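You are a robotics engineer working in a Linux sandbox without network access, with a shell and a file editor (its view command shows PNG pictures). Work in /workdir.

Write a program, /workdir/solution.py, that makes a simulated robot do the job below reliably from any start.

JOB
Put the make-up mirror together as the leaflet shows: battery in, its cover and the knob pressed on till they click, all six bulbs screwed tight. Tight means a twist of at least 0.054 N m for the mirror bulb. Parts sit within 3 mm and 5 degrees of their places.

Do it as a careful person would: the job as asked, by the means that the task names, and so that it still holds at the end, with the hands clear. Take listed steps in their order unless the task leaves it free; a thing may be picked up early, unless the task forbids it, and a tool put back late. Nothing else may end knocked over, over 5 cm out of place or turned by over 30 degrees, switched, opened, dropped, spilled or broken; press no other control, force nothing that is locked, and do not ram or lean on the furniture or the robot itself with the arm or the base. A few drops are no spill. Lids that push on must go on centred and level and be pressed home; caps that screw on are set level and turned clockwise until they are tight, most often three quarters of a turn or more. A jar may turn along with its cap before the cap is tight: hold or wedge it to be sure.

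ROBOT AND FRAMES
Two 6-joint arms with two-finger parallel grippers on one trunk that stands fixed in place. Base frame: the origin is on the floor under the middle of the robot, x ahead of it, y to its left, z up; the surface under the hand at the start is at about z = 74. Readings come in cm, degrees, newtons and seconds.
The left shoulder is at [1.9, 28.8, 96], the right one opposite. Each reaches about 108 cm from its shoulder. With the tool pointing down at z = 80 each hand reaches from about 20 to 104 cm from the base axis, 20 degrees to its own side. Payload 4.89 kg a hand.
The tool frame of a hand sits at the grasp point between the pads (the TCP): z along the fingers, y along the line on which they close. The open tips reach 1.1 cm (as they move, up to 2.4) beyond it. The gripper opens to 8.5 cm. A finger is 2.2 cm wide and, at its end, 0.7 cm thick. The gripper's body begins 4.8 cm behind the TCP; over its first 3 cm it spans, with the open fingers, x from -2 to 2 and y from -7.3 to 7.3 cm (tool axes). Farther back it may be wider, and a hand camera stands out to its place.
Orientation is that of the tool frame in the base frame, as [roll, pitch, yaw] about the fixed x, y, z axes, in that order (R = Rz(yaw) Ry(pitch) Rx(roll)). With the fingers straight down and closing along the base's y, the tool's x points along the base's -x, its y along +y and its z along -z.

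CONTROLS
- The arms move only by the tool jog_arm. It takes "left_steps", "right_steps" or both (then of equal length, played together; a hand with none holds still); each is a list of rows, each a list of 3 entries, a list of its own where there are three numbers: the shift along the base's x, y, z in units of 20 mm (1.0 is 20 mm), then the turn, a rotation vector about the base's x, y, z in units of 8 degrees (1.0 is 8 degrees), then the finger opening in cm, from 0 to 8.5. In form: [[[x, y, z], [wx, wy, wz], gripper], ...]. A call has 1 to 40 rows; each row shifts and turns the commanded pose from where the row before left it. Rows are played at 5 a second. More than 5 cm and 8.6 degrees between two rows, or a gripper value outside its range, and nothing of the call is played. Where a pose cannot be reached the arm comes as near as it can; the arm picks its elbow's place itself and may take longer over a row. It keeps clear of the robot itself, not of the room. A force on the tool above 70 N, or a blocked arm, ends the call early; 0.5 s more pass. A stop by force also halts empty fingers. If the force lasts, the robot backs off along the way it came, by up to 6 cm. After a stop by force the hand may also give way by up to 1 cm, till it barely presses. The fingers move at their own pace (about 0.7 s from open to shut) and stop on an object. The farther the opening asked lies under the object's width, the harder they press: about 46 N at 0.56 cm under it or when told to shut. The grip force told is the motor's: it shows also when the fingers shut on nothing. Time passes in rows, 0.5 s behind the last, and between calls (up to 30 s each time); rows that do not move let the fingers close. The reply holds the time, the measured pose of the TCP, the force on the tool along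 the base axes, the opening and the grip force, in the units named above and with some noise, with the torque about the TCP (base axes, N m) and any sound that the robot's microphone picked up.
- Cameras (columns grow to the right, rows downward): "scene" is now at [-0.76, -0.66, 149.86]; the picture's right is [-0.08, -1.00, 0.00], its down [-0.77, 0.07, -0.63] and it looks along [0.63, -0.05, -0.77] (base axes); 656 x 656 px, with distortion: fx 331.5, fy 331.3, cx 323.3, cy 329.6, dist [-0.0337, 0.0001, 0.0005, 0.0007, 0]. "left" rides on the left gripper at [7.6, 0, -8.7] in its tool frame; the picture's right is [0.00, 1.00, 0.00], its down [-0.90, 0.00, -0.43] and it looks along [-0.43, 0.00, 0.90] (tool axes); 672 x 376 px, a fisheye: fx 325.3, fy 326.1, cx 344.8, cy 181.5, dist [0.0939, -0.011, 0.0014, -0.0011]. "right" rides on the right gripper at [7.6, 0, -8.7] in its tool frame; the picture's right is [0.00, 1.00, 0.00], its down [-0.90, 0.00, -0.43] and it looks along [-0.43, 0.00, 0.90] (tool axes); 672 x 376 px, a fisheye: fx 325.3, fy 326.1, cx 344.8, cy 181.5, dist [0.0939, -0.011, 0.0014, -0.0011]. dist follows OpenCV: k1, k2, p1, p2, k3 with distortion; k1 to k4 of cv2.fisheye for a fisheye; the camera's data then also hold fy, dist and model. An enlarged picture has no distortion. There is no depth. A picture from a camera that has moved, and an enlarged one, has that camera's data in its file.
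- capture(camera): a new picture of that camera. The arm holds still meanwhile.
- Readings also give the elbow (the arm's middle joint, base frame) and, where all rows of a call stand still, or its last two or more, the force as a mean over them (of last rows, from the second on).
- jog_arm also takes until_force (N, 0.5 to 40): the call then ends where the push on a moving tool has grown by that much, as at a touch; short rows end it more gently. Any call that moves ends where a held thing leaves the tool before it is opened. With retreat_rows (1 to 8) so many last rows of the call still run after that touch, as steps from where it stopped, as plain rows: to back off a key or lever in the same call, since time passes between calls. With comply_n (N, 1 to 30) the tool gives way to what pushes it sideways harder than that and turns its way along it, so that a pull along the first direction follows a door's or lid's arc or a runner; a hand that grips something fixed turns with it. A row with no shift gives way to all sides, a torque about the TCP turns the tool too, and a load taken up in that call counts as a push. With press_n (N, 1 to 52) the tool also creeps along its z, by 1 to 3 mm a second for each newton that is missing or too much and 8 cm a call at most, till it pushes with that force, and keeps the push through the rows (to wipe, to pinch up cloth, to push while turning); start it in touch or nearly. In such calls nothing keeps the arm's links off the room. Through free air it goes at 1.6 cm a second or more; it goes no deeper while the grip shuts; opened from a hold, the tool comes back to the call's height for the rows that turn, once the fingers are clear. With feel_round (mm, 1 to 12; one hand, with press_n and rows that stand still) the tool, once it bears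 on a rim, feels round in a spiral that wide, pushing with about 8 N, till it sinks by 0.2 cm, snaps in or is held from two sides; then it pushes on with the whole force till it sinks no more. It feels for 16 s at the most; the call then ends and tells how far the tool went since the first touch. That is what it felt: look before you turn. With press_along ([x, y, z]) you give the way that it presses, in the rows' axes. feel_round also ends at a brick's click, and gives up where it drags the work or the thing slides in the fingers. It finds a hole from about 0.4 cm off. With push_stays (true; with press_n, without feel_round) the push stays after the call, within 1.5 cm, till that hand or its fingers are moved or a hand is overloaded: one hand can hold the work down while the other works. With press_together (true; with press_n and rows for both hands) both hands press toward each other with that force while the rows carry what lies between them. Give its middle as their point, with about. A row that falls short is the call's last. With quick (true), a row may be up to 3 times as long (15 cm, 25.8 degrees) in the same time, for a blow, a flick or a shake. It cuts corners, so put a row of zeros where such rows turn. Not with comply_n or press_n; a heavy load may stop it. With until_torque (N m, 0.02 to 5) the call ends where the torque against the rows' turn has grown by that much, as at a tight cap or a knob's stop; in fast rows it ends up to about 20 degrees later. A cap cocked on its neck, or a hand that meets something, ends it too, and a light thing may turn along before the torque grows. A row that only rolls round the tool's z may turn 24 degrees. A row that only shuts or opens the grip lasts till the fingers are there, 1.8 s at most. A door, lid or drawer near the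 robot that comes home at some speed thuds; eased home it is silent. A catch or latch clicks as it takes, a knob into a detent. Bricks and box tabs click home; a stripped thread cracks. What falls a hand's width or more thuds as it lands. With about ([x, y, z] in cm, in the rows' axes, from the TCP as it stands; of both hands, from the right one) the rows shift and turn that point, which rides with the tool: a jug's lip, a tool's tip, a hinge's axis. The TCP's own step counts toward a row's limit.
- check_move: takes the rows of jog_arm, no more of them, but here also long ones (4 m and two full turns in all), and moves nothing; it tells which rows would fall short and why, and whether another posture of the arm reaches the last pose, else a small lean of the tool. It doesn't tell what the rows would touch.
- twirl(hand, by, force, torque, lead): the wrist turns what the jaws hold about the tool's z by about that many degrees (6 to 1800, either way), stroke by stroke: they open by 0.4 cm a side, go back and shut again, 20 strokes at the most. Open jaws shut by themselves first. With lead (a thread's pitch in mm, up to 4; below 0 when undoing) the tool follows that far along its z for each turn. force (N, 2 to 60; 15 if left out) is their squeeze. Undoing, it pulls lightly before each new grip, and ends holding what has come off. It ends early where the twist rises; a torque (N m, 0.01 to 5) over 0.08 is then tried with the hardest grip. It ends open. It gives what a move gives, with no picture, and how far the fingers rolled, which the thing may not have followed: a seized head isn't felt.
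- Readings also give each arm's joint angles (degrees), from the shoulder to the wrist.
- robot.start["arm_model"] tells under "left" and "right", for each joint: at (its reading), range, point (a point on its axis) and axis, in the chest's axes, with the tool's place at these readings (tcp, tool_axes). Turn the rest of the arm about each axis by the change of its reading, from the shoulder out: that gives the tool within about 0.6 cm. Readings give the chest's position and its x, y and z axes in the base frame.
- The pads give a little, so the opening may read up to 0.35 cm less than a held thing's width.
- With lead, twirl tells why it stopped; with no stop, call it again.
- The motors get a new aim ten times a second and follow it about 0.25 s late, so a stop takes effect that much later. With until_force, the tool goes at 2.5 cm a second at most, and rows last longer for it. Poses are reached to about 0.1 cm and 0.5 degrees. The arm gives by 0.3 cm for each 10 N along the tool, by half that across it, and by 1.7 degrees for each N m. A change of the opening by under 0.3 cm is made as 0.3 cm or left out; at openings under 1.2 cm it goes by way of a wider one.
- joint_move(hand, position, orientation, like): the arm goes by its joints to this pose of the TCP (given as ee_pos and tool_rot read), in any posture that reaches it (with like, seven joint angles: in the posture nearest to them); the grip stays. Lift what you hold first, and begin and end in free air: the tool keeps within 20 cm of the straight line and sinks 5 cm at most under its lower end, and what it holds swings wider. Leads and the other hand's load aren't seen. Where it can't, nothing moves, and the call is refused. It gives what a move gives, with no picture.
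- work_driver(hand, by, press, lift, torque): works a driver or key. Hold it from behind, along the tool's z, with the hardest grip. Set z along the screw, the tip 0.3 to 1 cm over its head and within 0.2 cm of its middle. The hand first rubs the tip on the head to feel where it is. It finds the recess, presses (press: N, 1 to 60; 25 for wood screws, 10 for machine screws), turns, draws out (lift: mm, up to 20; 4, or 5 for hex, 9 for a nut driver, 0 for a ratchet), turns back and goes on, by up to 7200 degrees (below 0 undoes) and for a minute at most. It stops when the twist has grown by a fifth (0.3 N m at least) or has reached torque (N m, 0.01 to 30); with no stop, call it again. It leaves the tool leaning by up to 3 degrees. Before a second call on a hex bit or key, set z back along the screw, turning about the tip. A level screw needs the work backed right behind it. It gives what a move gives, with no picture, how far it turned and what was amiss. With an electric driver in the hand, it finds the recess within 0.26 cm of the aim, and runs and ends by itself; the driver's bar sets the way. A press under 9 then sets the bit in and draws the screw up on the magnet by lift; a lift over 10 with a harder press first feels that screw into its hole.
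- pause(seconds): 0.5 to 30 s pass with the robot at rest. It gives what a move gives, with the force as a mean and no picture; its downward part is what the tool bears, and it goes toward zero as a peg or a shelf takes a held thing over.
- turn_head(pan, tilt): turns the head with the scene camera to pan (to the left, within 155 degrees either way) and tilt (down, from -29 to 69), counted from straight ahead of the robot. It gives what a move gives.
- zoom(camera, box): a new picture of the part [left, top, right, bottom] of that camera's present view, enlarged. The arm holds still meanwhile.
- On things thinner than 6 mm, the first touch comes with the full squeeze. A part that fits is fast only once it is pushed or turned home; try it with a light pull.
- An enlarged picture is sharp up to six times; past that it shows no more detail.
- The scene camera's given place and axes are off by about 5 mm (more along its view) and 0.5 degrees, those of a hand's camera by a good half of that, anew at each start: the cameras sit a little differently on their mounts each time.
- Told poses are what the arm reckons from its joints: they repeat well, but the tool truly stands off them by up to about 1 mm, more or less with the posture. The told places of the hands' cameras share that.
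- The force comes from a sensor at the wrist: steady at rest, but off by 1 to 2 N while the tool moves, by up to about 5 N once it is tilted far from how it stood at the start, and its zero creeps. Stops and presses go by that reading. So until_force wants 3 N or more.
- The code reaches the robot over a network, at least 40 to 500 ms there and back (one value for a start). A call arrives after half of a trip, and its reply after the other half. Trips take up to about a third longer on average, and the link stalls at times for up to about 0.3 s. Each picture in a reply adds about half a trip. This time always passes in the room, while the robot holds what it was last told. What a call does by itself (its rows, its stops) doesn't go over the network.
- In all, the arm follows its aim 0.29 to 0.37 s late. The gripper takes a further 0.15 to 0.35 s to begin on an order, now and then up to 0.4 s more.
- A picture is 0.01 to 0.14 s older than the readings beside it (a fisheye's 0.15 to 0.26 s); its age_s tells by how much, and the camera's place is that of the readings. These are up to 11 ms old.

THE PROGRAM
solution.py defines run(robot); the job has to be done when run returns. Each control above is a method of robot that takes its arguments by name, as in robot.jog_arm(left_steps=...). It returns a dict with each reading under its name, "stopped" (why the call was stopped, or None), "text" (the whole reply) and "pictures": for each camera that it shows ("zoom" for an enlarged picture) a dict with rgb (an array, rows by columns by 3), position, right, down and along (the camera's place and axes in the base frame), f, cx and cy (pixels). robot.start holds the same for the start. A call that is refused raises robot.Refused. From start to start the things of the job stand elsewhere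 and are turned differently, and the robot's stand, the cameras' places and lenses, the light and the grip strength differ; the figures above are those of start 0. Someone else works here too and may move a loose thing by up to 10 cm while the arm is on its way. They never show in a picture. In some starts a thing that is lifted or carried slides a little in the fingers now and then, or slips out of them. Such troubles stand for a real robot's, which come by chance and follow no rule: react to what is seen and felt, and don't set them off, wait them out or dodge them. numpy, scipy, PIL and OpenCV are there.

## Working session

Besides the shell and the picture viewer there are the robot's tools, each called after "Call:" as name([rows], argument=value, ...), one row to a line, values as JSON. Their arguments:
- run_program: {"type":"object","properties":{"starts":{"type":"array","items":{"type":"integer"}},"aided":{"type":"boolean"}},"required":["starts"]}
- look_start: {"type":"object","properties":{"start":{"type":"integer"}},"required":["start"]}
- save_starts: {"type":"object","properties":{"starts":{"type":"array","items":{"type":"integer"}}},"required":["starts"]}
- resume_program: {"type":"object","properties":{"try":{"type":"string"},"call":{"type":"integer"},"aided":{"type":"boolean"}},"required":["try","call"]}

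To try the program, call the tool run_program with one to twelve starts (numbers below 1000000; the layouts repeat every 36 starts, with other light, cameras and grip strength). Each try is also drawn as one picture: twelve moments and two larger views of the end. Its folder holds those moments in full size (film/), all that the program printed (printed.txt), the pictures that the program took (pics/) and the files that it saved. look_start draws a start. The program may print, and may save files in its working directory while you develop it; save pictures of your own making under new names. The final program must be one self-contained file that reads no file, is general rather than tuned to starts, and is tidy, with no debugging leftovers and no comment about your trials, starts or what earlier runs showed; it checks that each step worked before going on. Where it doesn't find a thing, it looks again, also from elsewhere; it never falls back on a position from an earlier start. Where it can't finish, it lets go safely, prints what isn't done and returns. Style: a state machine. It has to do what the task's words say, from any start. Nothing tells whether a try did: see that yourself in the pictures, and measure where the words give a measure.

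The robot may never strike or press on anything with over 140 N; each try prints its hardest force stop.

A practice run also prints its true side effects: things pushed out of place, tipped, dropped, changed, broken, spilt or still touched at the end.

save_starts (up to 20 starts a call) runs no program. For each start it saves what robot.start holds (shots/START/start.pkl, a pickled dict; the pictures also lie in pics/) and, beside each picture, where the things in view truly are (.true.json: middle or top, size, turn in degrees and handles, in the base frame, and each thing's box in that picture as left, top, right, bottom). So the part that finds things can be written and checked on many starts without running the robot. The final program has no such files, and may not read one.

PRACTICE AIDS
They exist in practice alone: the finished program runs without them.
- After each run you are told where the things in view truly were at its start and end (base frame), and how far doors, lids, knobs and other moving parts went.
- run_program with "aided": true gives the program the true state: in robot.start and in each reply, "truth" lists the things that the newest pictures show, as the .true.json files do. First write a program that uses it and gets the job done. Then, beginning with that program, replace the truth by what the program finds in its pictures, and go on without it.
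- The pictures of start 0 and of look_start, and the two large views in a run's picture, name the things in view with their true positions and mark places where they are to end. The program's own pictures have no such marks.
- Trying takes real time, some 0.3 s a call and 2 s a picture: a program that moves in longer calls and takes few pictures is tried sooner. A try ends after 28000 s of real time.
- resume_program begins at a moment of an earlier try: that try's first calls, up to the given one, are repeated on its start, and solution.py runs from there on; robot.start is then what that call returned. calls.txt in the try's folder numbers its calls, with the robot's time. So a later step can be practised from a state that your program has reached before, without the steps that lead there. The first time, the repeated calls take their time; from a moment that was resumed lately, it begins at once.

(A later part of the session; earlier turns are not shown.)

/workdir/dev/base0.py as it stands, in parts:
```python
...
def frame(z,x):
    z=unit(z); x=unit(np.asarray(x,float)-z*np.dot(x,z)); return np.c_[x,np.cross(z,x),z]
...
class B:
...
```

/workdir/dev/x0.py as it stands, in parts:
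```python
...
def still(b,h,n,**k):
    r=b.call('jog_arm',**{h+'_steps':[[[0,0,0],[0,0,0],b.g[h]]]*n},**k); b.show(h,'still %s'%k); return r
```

View /workdir/v2.png

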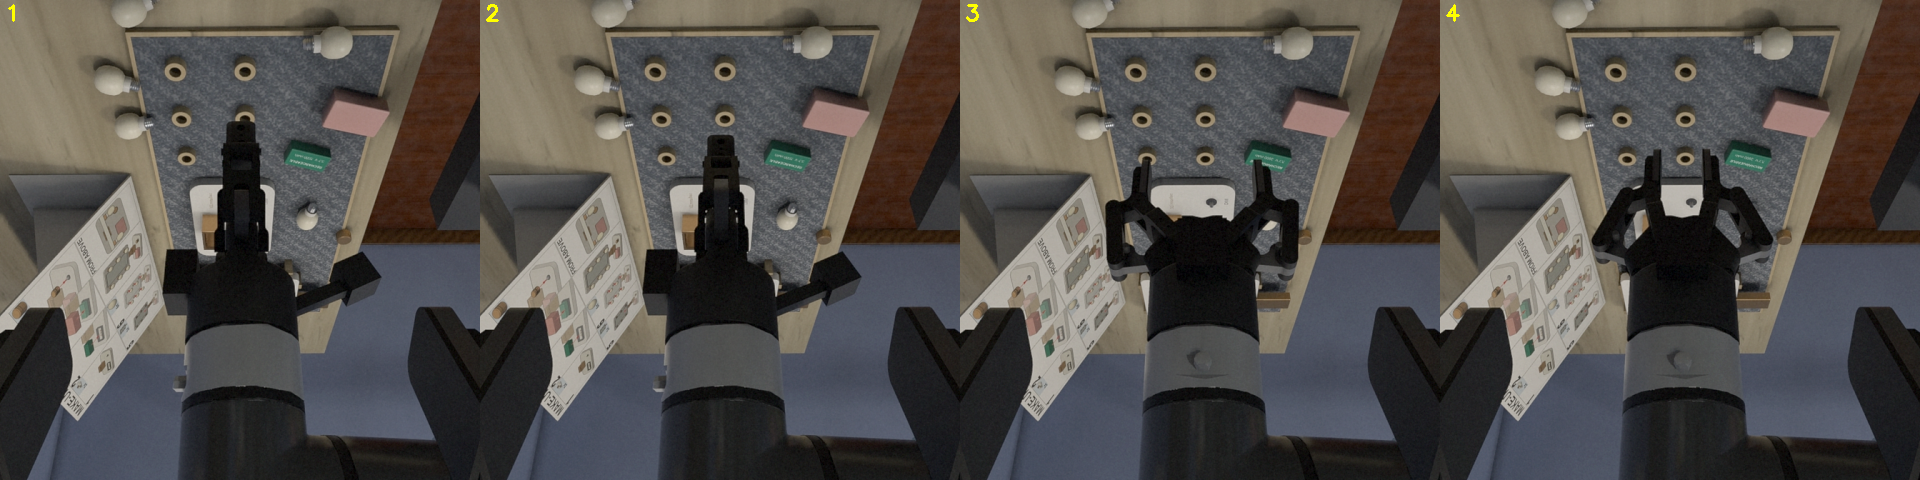

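View /workdir/v1.png

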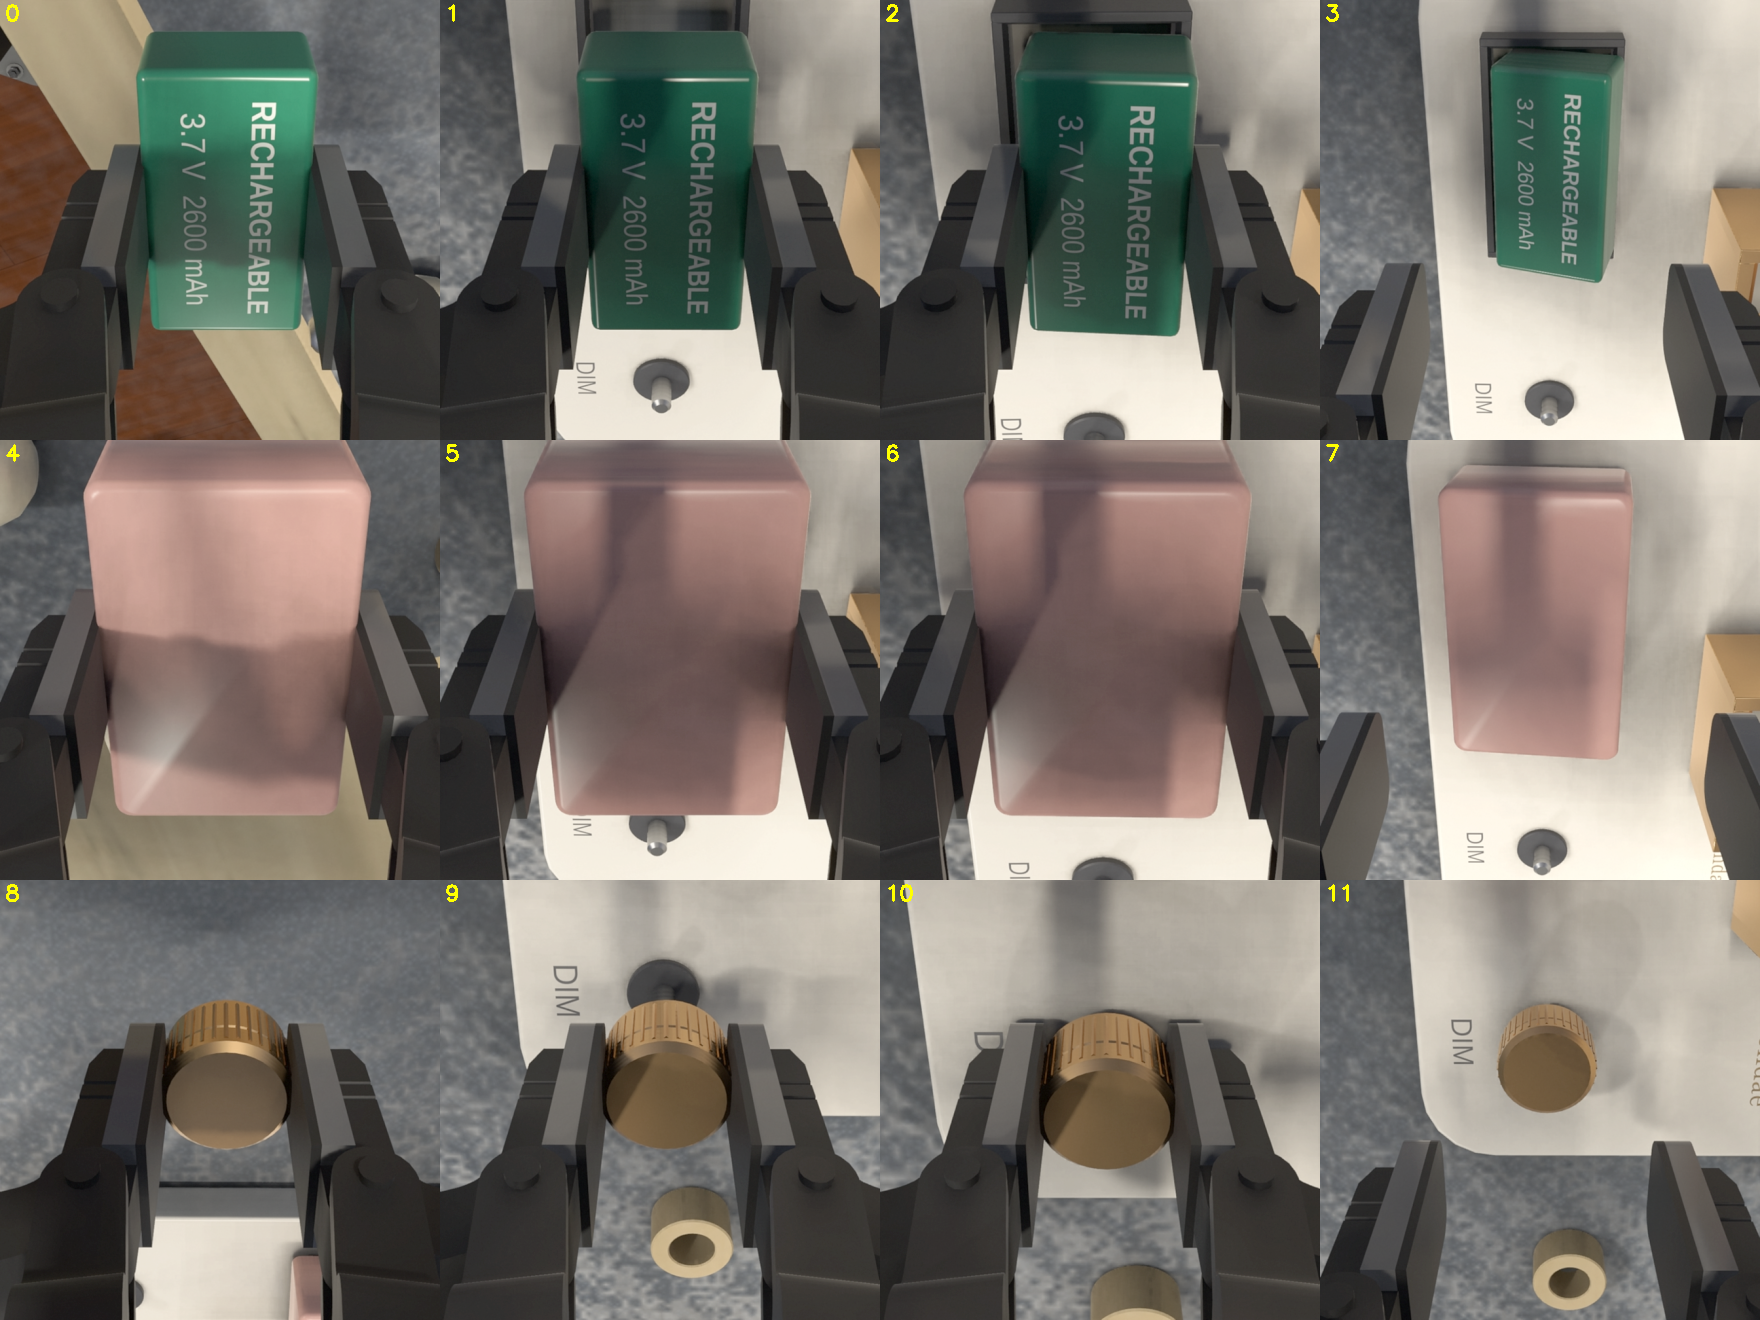

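```bash
mkdir -p /workdir/dev/src && cd /workdir/dev/src && cat > a_geom.py <<'E'
"""Puts the make-up mirror together: battery, cover, knob, frame and six bulbs.

Lengths are in cm, angles in degrees, poses are 4 x 4 matrices in the base frame.
"""
from itertools import product

import cv2
import numpy as np
from scipy.sparse.csgraph import dijkstra
from scipy.spatial import ConvexHull
from scipy.spatial.transform import Rotation

HANDS = ('left', 'right')
X, Y, Z = np.eye(3)


# ---------------------------------------------------------------- poses

def unit(v):
    v = np.asarray(v, float)
    return v / np.maximum(np.linalg.norm(v, axis=-1, keepdims=True), 1e-12)


def motion(delta):
    """Pose from a shift and a rotation vector; takes one or many."""
    delta = np.asarray(delta, float)
    T = np.zeros(delta.shape[:-1] + (4, 4))
    T[..., :3, :3] = Rotation.from_rotvec(delta[..., 3:], degrees=True).as_matrix()
    T[..., :3, 3] = delta[..., :3]
    T[..., 3, 3] = 1
    return T


def shift(x, y, z):
    return motion([x, y, z, 0, 0, 0])


def turn(axis, angle):
    return motion(np.r_[0, 0, 0, np.multiply(axis, angle)])


def pose_of(point, z_axis, x_hint):
    z = unit(z_axis)
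    x = unit(x_hint - z * np.dot(x_hint, z))
    T = shift(*point)
    T[:3, :3] = np.c_[x, np.cross(z, x), z]
    return T


def inverse(T):
    return np.linalg.inv(T)


def moved(T, points):
    """Points given in the frame T, in the frame that T is given in."""
    return np.asarray(points, float) @ np.swapaxes(T[..., :3, :3], -1, -2) + (
        T[:3, 3] if T.ndim == 2 else T[..., None, :3, 3])


def step_between(A, B):
    """Shift and rotation vector, along the base axes, that lead from A to B."""
    spin = Rotation.from_matrix(B[..., :3, :3] @ np.swapaxes(A[..., :3, :3], -1, -2))
    return np.concatenate([B[..., :3, 3] - A[..., :3, 3], spin.as_rotvec(degrees=True)], -1)


def stepped(T, step):
    out = motion(step) @ shift(*-T[:3, 3]) @ T
    out[..., :3, 3] += T[:3, 3]
    return out


def distance(A, B):
    return float(np.linalg.norm(A[:3, 3] - B[:3, 3]))


def angle_between(u, v):
    return float(np.degrees(np.arccos(np.clip(unit(u) @ unit(v), -1, 1))))


def yaw_of(T):
    return float(np.degrees(np.arctan2(T[1, 0], T[0, 0])))


# ---------------------------------------------------------------- the arms

SIDE = {'left': -1.0, 'right': 1.0}
SHOULDER = {'left': np.array([6.0, 42.0, 96.0]), 'right': np.array([6.0, -42.0, 96.0])}
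UPPER_ARM, FOREARM, WRIST_OFFSET, WRIST_LINK, TOOL_LENGTH = 42.5, 39.2, 13.4, 10.0, 24.2
JOINT_RANGE = np.array([[-170, 170], [-95, 112], [2, 164], [-66, 273], [-170, 170], [-175, 175]], float)
# Fine work keeps away from the joints' ends and from the stretched elbow.
WORK_RANGE = np.array([[-130, 130], [-85, 106], [16, 158], [-60, 267], [-164, 164], [-168, 168]], float)
PARKS = [np.array([a, -22.0, 78.0, 56.0, 90.0, 0.0]) for a in (-20.0, 10.0, -55.0, 35.0)]


def arm_axes(hand, swing):
    """Directions along and across the plane in which the arm folds."""
    zero = np.zeros_like(swing)
    return (np.stack([np.cos(swing), SIDE[hand] * np.sin(swing), zero], -1),
            np.stack([-np.sin(swing), SIDE[hand] * np.cos(swing), zero], -1))


def in_plane(ahead, pitch):
    return np.sin(pitch)[:, None] * ahead + np.cos(pitch)[:, None] * Z


def forward(hand, q):
    """Tool poses for rows of joint angles, and the two ends of each of the arm's links."""
    swing, lift, bend, nod, wag, roll = np.radians(np.atleast_2d(q)).T
    ahead, across = arm_axes(hand, swing)
    pitch = lift + bend - nod + np.pi / 2
    shoulder = np.broadcast_to(SHOULDER[hand], ahead.shape)
    elbow = shoulder + UPPER_ARM * in_plane(ahead, lift)
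    wrist = elbow + FOREARM * in_plane(ahead, lift + bend)
    link = in_plane(ahead, pitch)
    knee = wrist + WRIST_OFFSET * across
    centre = knee + WRIST_LINK * link
    z = np.cos(wag)[:, None] * across + np.sin(wag)[:, None] * in_plane(ahead, pitch + np.pi / 2)
    x = -np.cos(roll)[:, None] * link - SIDE[hand] * np.sin(roll)[:, None] * np.cross(z, link)
    T = np.zeros((len(z), 4, 4))
    T[:, :3] = np.stack([x, np.cross(z, x), z, centre + TOOL_LENGTH * z], -1)
    T[:, 3, 3] = 1
    links = [(shoulder - 12 * Z, shoulder + 2 * Z),
             (shoulder + 3.8 * across, shoulder + 15.8 * across),
             (shoulder + 13.8 * across, elbow + 13.8 * across),
             (elbow + 2.7 * across, elbow + 14.7 * across),
             (elbow + 0.7 * across, wrist + 0.7 * across),
             (wrist - 1.3 * across, wrist + 12.7 * across),
             (knee - link, centre + link),
             (centre - z, centre + 9 * z)]
    return T, links


def backward(hand, T, wrist_sign):
    """Joint angles for many tool poses with the wrist bent one way; NaN where out of reach."""
    T = np.reshape(T, (-1, 4, 4))
    z = T[:, :3, 2]
    centre = T[:, :3, 3] - TOOL_LENGTH * z - SHOULDER[hand]
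    with np.errstate(invalid='ignore'):
        swing = (np.arctan2(SIDE[hand] * centre[:, 1], centre[:, 0])
                 - np.arcsin(WRIST_OFFSET / np.hypot(centre[:, 0], centre[:, 1])))
        ahead, across = arm_axes(hand, swing)
        wag = wrist_sign * np.arccos(np.clip((z * across).sum(1), -1, 1))
        pitch = np.arctan2(wrist_sign * (z * ahead).sum(1), wrist_sign * z[:, 2]) - np.pi / 2
        out = (centre * ahead).sum(1) - WRIST_LINK * np.sin(pitch)
        up = centre[:, 2] - WRIST_LINK * np.cos(pitch)
        bend = np.arccos((out ** 2 + up ** 2 - UPPER_ARM ** 2 - FOREARM ** 2) / (2 * UPPER_ARM * FOREARM))
    lift = np.arctan2(out, up) - np.arctan2(FOREARM * np.sin(bend), UPPER_ARM + FOREARM * np.cos(bend))
    link = in_plane(ahead, pitch)
    x = T[:, :3, 0]
    roll = np.arctan2(-SIDE[hand] * (x * np.cross(z, link)).sum(1), -(x * link).sum(1))
    q = np.degrees(np.stack([swing, lift, bend, lift + bend + np.pi / 2 - pitch, wag, roll], -1))
    q[:, 3] = (q[:, 3] + 76) % 360 - 76
    return q


def within(q, limits):
    return ((q >= limits[:, 0]) & (q <= limits[:, 1])).all(-1)


def tip_reach(opening):
    """How far the fingertips stand out beyond the TCP."""
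    return np.sqrt(5.75 ** 2 - (opening / 2 - 0.55) ** 2) - 3.3


LINK_RADII = (6.0, 6.0, 5.0, 5.5, 3.8, 4.0, 4.0, 4.0)
LINK_BALLS = (3, 3, 9, 3, 10, 4, 4, 4)
LINK_OF_BALL = np.repeat(np.arange(8), LINK_BALLS)
BALL_RADII = np.repeat(LINK_RADII, LINK_BALLS)


def link_balls(links):
    return np.concatenate([a[:, None] + np.linspace(0, 1, n)[:, None] * (b - a)[:, None]
                           for (a, b), n in zip(links, LINK_BALLS)], 1)


def gripper_balls(opening):
    """Balls (x, y, z, radius) in the tool frame that wrap fingers, body and camera."""
    tip, pad = tip_reach(opening), opening / 2
    finger = [(x, pad + 0.36, tip - back, 0.52) for x in (-0.75, 0, 0.75) for back in (0.36, 1.2)]
    finger += [(x, pad + 0.65, tip - 2.3, 0.85) for x in (-0.5, 0.5)]
    finger += [(x, pad + 1.1, tip - 3.9, 1.25) for x in (-0.7, 0.7)]
    finger += [(0, pad + 2.3, tip - 4.3, 1.15), (0, pad / 2 + 4.15, tip / 2 - 5.65, 1.3),
               (0, 5.9, -7.0, 1.4), (0, 2.2, -7.0, 2.5), (-4.3, 1.0, -9.2, 1.8), (8.0, 0.9, -9.5, 2.5)]
    body = [(0, 0, -10.0, 4.35), (0, 0, -13.0, 4.35), (-4.3, 0, -11.0, 1.8),
            (7.6, 0, -11.0, 2.5), (5.2, 0, -12.0, 1.6)]
    finger = np.array(finger)
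    return np.vstack([finger, finger * [1, -1, 1, 1], body])


# ---------------------------------------------------------------- keeping clear

def block(centre, size, radius=0.0):
    """A box with rounded edges: its pose, the half sizes of its core and the rounding."""
    return shift(*centre), np.maximum(np.divide(size, 2.0) - radius, 0), radius


def placed(T, blocks):
    return [(T @ pose, half, radius) for pose, half, radius in blocks]


def balls_of(blocks):
    """Balls that stand for blocks while they are carried."""
    balls = []
    for pose, half, radius in blocks:
        grid = [np.linspace(-h, h, int(np.ceil(h / 1.6)) + 1) for h in half]
        balls += [(*point, radius + 0.1) for point in moved(pose, list(product(*grid)))]
    return np.array(balls)


def block_gaps(points, blocks):
    """Distance from each point to the nearest of the blocks."""
    flat = points.reshape(-1, 3).astype(np.float32)
    gaps = np.full(len(flat), np.inf, np.float32)
    for pose, half, radius in blocks:
        over = np.abs((flat - pose[:3, 3].astype(np.float32)) @ pose[:3, :3].astype(np.float32))
        over -= half.astype(np.float32)
        inside = np.minimum(np.maximum(np.maximum(over[:, 0], over[:, 1]), over[:, 2]), 0)
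        np.maximum(over, 0, out=over)
        np.minimum(gaps, np.sqrt(np.einsum('ij,ij->i', over, over)) + inside - np.float32(radius), out=gaps)
    return gaps.reshape(points.shape[:-1])


def ball_gap(a, a_radii, b, b_radii):
    """Smallest gap between two sets of balls, for each row of the first."""
    squares = (a * a).sum(-1)[..., :, None] + (b * b).sum(-1)[..., None, :] - 2 * a @ np.swapaxes(b, -1, -2)
    return (np.sqrt(np.maximum(squares, 0)) - a_radii[:, None] - b_radii).min((-1, -2))


ROBOT_BLOCKS = [block((1.5, 0, 70), (29, 112, 19.6)), block((-9.5, 0, 115), (11, 11, 80), 5.5),
                block((-5, 0, 152), (22, 22, 16), 6)]


class Space:
    """The room that one arm has, with the other arm standing still."""

    def __init__(self, hand, blocks, other_q, opening, load=()):
        self.hand, self.blocks = hand, ROBOT_BLOCKS + blocks
        self.tool = np.vstack([gripper_balls(opening), *([balls_of(load)] if load else [])])
        T, links = forward(HANDS[hand == 'left'], other_q)
        gripper = gripper_balls(8.5)
        self.other = np.vstack([link_balls(links)[0], moved(T[0], gripper[:, :3])])
        self.other_radii = np.r_[BALL_RADII, gripper[:, 3]]

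    def gaps(self, q):
        """Spare room at each row of joint angles; below zero the arm comes too close."""
        T, links = forward(self.hand, q)
        arm = link_balls(links)
        balls = np.concatenate([arm, moved(T, self.tool[:, :3])], 1)
        radii = np.r_[BALL_RADII, self.tool[:, 3]]
        link = np.r_[LINK_OF_BALL, np.full(len(self.tool), 8)]

        def own(near, far):
            return ball_gap(balls[:, near], radii[near], balls[:, far], radii[far])

        free = link >= 2
        room = block_gaps(balls[:, free], self.blocks) - (radii + 1.6 * (link < 8))[free]
        return np.min([room.min(1), own(link >= 5, link <= 2) - 3.3,
                       own(link == 8, (link == 3) | (link == 4)) - 2.0,
                       ball_gap(balls, radii, self.other, self.other_radii) - 3.5], 0)

    def rate(self, stations, wrist_sign):
        """For sequences of tool poses (n, k, 4, 4): the least spare room, and the joint angles."""
        n, k = stations.shape[:2]
        q = backward(self.hand, stations, wrist_sign).reshape(n, k, 6)
        with np.errstate(invalid='ignore'):
            good = (within(q, WORK_RANGE) & (np.abs(q[..., 4]) > 16)).all(1)
            good &= (np.abs(np.diff(q, axis=1)) < 60).all((1, 2))
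        room = np.full(n, -np.inf)
        for i in range(k):
            if good.any():
                gaps = self.gaps(q[good, i])
                room[good] = gaps if i == 0 else np.minimum(room[good], gaps)
                good &= room >= 0
        return room, q

    def route(self, start, goal):
        """Joint angles to pass through, in straight lines, from start to goal; None if there is no way."""
        ends = np.array([start, goal])
        end_room = np.minimum(self.gaps(ends) - 0.15, 1.0)
        if self.line_is_free(start, goal, end_room):
            return ends
        rng = np.random.default_rng(0)
        for spread in (12, 28, 50):
            nodes = np.vstack([ends, self.waypoints(ends, spread, rng)])
            room = np.r_[end_room, np.ones(len(nodes) - 2)]
            tcp = forward(self.hand, nodes)[0][:, :3, 3]
            cost = (np.linalg.norm((nodes[:, None] - nodes) * [1, 1, 1, 0.5, 0.5, 0.3], axis=-1)
                    + np.linalg.norm(tcp[:, None] - tcp, axis=-1) + 4)
            known = set()
            for _ in range(400):
                length, before = dijkstra(cost, indices=1, return_predecessors=True)
                if not np.isfinite(length[0]):
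                    break
                chain = [0]
                while chain[-1] != 1:
                    chain.append(before[chain[-1]])
                for i, j in zip(chain, chain[1:]):
                    if (i, j) not in known and not self.line_is_free(nodes[i], nodes[j], room[[i, j]]):
                        cost[i, j] = cost[j, i] = np.inf
                        break
                    known.add((i, j))
                else:
                    return nodes[chain]
        return None

    def waypoints(self, ends, spread, rng):
        """Free postures above and behind the two ends, and around the line between them."""
        found = [PARKS[0]]
        for q, T in zip(ends, forward(self.hand, ends)[0]):
            near = [shift(0, 0, up) @ T @ shift(0, 0, -back) for up in (0, 4, 10, 22) for back in (0, 5, 12)]
            found += list(backward(self.hand, np.array(near[1:]), np.sign(q[4])))
        share = rng.uniform(0, 1, (120, 1)) + rng.normal(0, spread / 100, (120, 6))
        around = ends[0] + np.clip(share, 0, 1) * (ends[1] - ends[0])
        around += rng.normal(0, spread, (120, 6)) * [0.6, 0.5, 0.6, 1, 1, 1] - [0, spread / 3, 0, 0, 0, 0]
        nodes = np.vstack([found, around])
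        with np.errstate(invalid='ignore'):
            nodes = nodes[within(nodes, WORK_RANGE) & (np.abs(nodes[:, 4]) > 16)]
        return nodes[self.gaps(nodes) > 1.2][:70]

    def line_is_free(self, a, b, end_room):
        travel = np.abs(b - a) @ [1.5, 1.4, 1.0, 0.5, 0.4, 0.25]
        share = np.linspace(0, 1, int(travel / 2.0) + 3)
        # The room asked for grows from what the ends have to a full centimetre.
        wanted = np.minimum(np.minimum(end_room[0] + 0.08 * travel * share,
                                       end_room[1] + 0.08 * travel * (1 - share)), 1.0)
        q = a + share[:, None] * (b - a)
        return all((self.gaps(q[part]) >= wanted[part]).all() for part in (slice(2, None, 5), slice(None)))
E
cat > /workdir/dev/t_kin.py <<'E'
import sys,time; sys.path.insert(0,'/workdir/dev')
exec(open('/workdir/dev/src/a_geom.py').read())
UP=Z
import pickle
g={'np':np,'UP':Z}; exec(open('/workdir/dev/kin0.py').read(),g)
rng=np.random.default_rng(1)
for h in HANDS:
    q=rng.uniform(WORK_RANGE[:,0],WORK_RANGE[:,1],(2000,6)); q[:,0]/=2; q[:,1]=np.abs(q[:,1])*.6; q[:,2]*=.8
    T,_=forward(h,q); p,R,_=g['fk'](h,q[0]); print(np.abs(T[0,:3,3]-p).max(),np.abs(T[0,:3,:3]-R).max())
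    q2=backward(h,T,np.sign(q[:,4])); print(np.mean(np.abs(q2-q).max(1)<1e-5))
    print(forward(h,PARKS)[0][:,:3,3].round(1))
    S=Space(h,[block((50,0,70),(100,100,8))]*35,PARKS[0],5); t=time.time(); G=S.gaps(q); print(time.time()-t,S.gaps(PARKS),len(S.tool))
E
python3 /workdir/dev/t_kin.py
```

```text
0.0 0.0
1.0
[[ 35.6  38.5 133.1]
 [ 29.8  24.2 133.1]
 [ 32.2  56.1 133.1]
 [ 20.1  15.8 133.1]]
0.45676255226135254 [9.40010024 9.40010024 9.40010024 9.03295364] 37
0.0 0.0
1.0
[[ 35.6 -38.5 133.1]
 [ 29.8 -24.2 133.1]
 [ 32.2 -56.1 133.1]
 [ 20.1 -15.8 133.1]]
0.2512543201446533 [9.40010024 9.40010024 9.40010024 9.03295364] 37
```

```bash
cd /workdir/dev/src && python3 - <<'E'
s=open('a_geom.py').read()
s=s.replace("HANDS = ('left', 'right')\n","HANDS = ('left', 'right')\nOTHER = {'left': 'right', 'right': 'left'}\n").replace("forward(HANDS[hand == 'left'], other_q)","forward(OTHER[hand], other_q)")
s=s.replace("from itertools import product\n","from dataclasses import dataclass, field\nfrom itertools import product\n")
open('a_geom.py','w').write(s)
E
cat > b_kit.py <<'E'


# ---------------------------------------------------------------- the kit
# Board: origin on its top under the foot, x to the right, y to the back.
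# Foot: origin in the middle of its top face.  Frame: origin in the middle of its body, z out of the glass.
# Bulb: origin in the middle of the globe, z away from the thread.  Other parts: origin in their middle.

TABLE_Z, BOARD_Z = 74.0, 74.8
FOOT_HEIGHT = 1.6
BOARD_MIDDLE, BOARD_SIZE = np.array([-1.0, -4.0]), np.array([72.0, 32.0])
RINGS = [(x, y) for y in (6.6, -2.0) for x in (15.4, 23.0, 30.6)]
RING_HEIGHT = 1.45
SOCKETS = [(x, y) for y in (-7.8, 0.0, 7.8) for x in (-7.75, 7.75)]
SOCKET_MOUTH = 2.1
BULB_TIP, BULB_COLLAR = 3.65, 2.45
SIZE = {'battery': (6.2, 3.2, 2.0), 'cover': (7.7, 4.7, 2.5), 'knob': (2.6, 2.6, 1.7)}
FOOT_ON_BOARD = shift(0, 0, FOOT_HEIGHT)
FRAME_IN_CRADLE = shift(-24.5, -1.0, 3.3)
SEAT = {'battery': shift(-4, -3, 1.0), 'cover': shift(-4, -3, 1.25), 'knob': shift(6, -3, 1.15),
        'frame': shift(0, 3.5, 18.5) @ turn(X, 90)}
LEAFLET_FACE = shift(0, -9.65, 0) @ turn(X, 72)

BLOCKS = {
    'board': [block((*BOARD_MIDDLE, -5), (*BOARD_SIZE, 10)), block((0, 0, -10.8), (400, 400, 20)),
              block((0, 70, 60), (400, 44, 200)), block((-90, 40, 60), (50, 140, 200)),
              block((-24.5, -1, 1.6), (23, 22, 3.2))]
    + [block((-24.5 + x, -13.1, 1.6), (1.6, 1.2, 3.2)) for x in (-5.3, 5.3)]
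    + [block((x, y, 0), (2.5, 2.5, 2 * RING_HEIGHT + 0.3), 0.9) for x, y in RINGS],
    'foot': [block((0, 0, -0.8), (20, 13.5, 1.6), 0.6), block((0, 3.5, 1.8), (5.3, 2.9, 3.6)),
             block((-4, -3, 0.4), (7, 3.9, 0.8)), block((6, -3, 0.5), (0.6, 0.6, 1.0))],
    'frame': [block((0, 0, 0), (20, 23, 1.8), 0.3), block((0, -15, 0), (4, 7, 1.6))]
    + [block((x, y, 1.3), (2.4, 2.4, 1.6), 0.8) for x, y in SOCKETS],
    'leaflet': placed(LEAFLET_FACE, [block((0, 14, -2), (42.6, 28.4, 4.2))])
    + [block((0, 4.3, 13.2), (42.6, 11, 26.5))],
    'battery': [block((0, 0, 0), SIZE['battery'], 0.2)],
    'cover': [block((0, 0, 0), SIZE['cover'], 0.2)],
    'knob': [block((0, 0, 0), SIZE['knob'], 0.7)],
    'bulb': [block((0, 0, 0), (3.4, 3.4, 4.2), 1.7), block((0, 0, -2.0), (1.9, 1.9, 1.9), 0.95),
             block((0, 0, -3.0), (1.3, 1.3, 1.3), 0.65)],
}
# Ways of turning a part that leave it the same.
SAME = {'battery': [turn(Z, a) for a in (0, 180)], 'cover': [turn(Z, a) for a in (0, 180)],
        'knob': [turn(Z, a) for a in range(0, 360, 20)], 'bulb': [turn(Z, a) for a in range(0, 360, 15)],
        'frame': [np.eye(4)], 'foot': [np.eye(4)]}


@dataclass(eq=False)
class Thing:
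    kind: str
    pose: np.ndarray
    place: object = None    # None while loose, else 'seat', ('ring', index) or ('socket', index)
    fast: bool = False
    failures: int = 0


@dataclass
class Grasp:
    tool: np.ndarray        # the tool's pose in the part's frame
    width: float
    dislike: float


def pinch(point, down, across, tilt, width, beyond, dislike):
    """Pads closing along `across` on `point`, the tips `beyond` it, the fingers tilted off `down`."""
    tool = pose_of(point, down, np.cross(across, down)) @ turn(Y, tilt)
    return Grasp(tool @ shift(0, 0, beyond - tip_reach(width)), width, dislike)


def flat_grasps(kind, tips_above_bottom, sides):
    """Grasps from above that leave the part's lower rim free."""
    grasps = []
    for (across, width, dislike), tilt, higher in product(sides, (0, -12, 12, -25, 25), (0, 0.35)):
        lowest = tips_above_bottom + higher - SIZE[kind][2] / 2
        point = (0, 0, lowest + 1.1 * abs(np.sin(np.radians(tilt))))
        grasps.append(pinch(point, -Z, across, tilt, width, 0, dislike + abs(tilt) / 30 + 2 * higher))
    return grasps


def lying_bulb_grasps(bulb):
    """Grasps of the globe from above; those slanting toward the thread can stand the bulb up."""
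    side = unit(np.cross(bulb[:3, :3].T @ Z, Z))
    grasps = []
    for slant, lean in product((40, 33, 48, 56, 64, 90, 115), (0, -15, 15, -30, 30)):
        across = turn(Z, lean)[:3, :3] @ side
        for way, beyond in product((1, -1), (1.0, 0.65)):
            grasps.append(pinch((0, 0, 0), -Z, way * across, way * (slant - 0), 3.4, beyond,
                                abs(slant - 42) / 40 + abs(lean) / 30 + 0.5 * (beyond < 1) + (way > 0) * 3))
    return grasps


def grasps_for(thing):
    ways = lambda axis, width, dislike: [(axis, width, dislike), (-axis, width, dislike)]
    if thing.kind == 'battery':
        return flat_grasps('battery', 1.05, ways(Y, 3.2, 0) + ways(X, 6.2, 1))
    if thing.kind == 'cover':
        return flat_grasps('cover', 1.05, ways(Y, 4.7, 0))
    if thing.kind == 'knob':
        return flat_grasps('knob', 0.45, [(T[:3, 0], 2.6, 0) for T in SAME['knob']])
    if thing.kind == 'frame':
        return [pinch((0, -13.3, 0), -Z, X, tilt, 4.0, beyond, abs(tilt - 15) / 20 + (1.4 - beyond))
                for tilt in (15, 20, 8, 0, -10, -20, -30) for beyond in (1.4, 0.6, 0.35)]
    if thing.kind == 'foot':
        return [pinch((0, 3.5, 1.8), -Z, way * X, tilt, 5.3, 0.6, abs(tilt) / 30)
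                for way in (1, -1) for tilt in (0, -15, 15)]
    if thing.pose[2, 2] > 0.9:
        return [Grasp(T @ AXIAL_GRASP, 3.4, 0) for T in SAME['bulb']]
    return lying_bulb_grasps(thing.pose)


AXIAL_GRASP = pinch((0, 0, 0), -Z, Y, 0, 3.4, 1.3, 0).tool
E
cat > /workdir/dev/t_g.py <<'E'
exec(open('/workdir/dev/src/a_geom.py').read()+open('/workdir/dev/src/b_kit.py').read())
np.set_printoptions(precision=2,suppress=True)
print(grasps_for(Thing('frame',np.eye(4)))[0].tool)
b=shift(0,0,0)@turn(Y,-90)  # tip toward +x
print(b[:3,2])
G=lying_bulb_grasps(b)
for g in G[:4]: print(b@g.tool,g.dislike)
print(AXIAL_GRASP)
E
python3 /workdir/dev/t_g.py
```

```text
[[  0.     1.     0.     0.  ]
 [  0.97   0.     0.26 -13.52]
 [  0.26   0.    -0.97   0.83]
 [  0.     0.     0.     1.  ]]
[-1.  0.  0.]
[[-0.64  0.    0.77 -1.02]
 [ 0.   -1.    0.    0.  ]
 [ 0.77  0.    0.64 -0.86]
 [ 0.    0.    0.    1.  ]] 3.05
[[-0.64  0.    0.77 -1.29]
 [ 0.   -1.    0.    0.  ]
 [ 0.77  0.    0.64 -1.08]
 [ 0.    0.    0.    1.  ]] 3.55
[[ 0.64  0.    0.77 -1.02]
 [ 0.    1.    0.    0.  ]
 [-0.77  0.    0.64 -0.86]
 [ 0.    0.    0.    1.  ]] 0.05
[[ 0.64  0.    0.77 -1.29]
 [ 0.    1.    0.    0.  ]
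 [-0.77  0.    0.64 -1.08]
 [ 0.    0.    0.    1.  ]] 0.55
[[-1.    0.    0.    0.  ]
 [ 0.    1.    0.    0.  ]
 [ 0.    0.   -1.    1.03]
 [ 0.    0.    0.    1.  ]]
```

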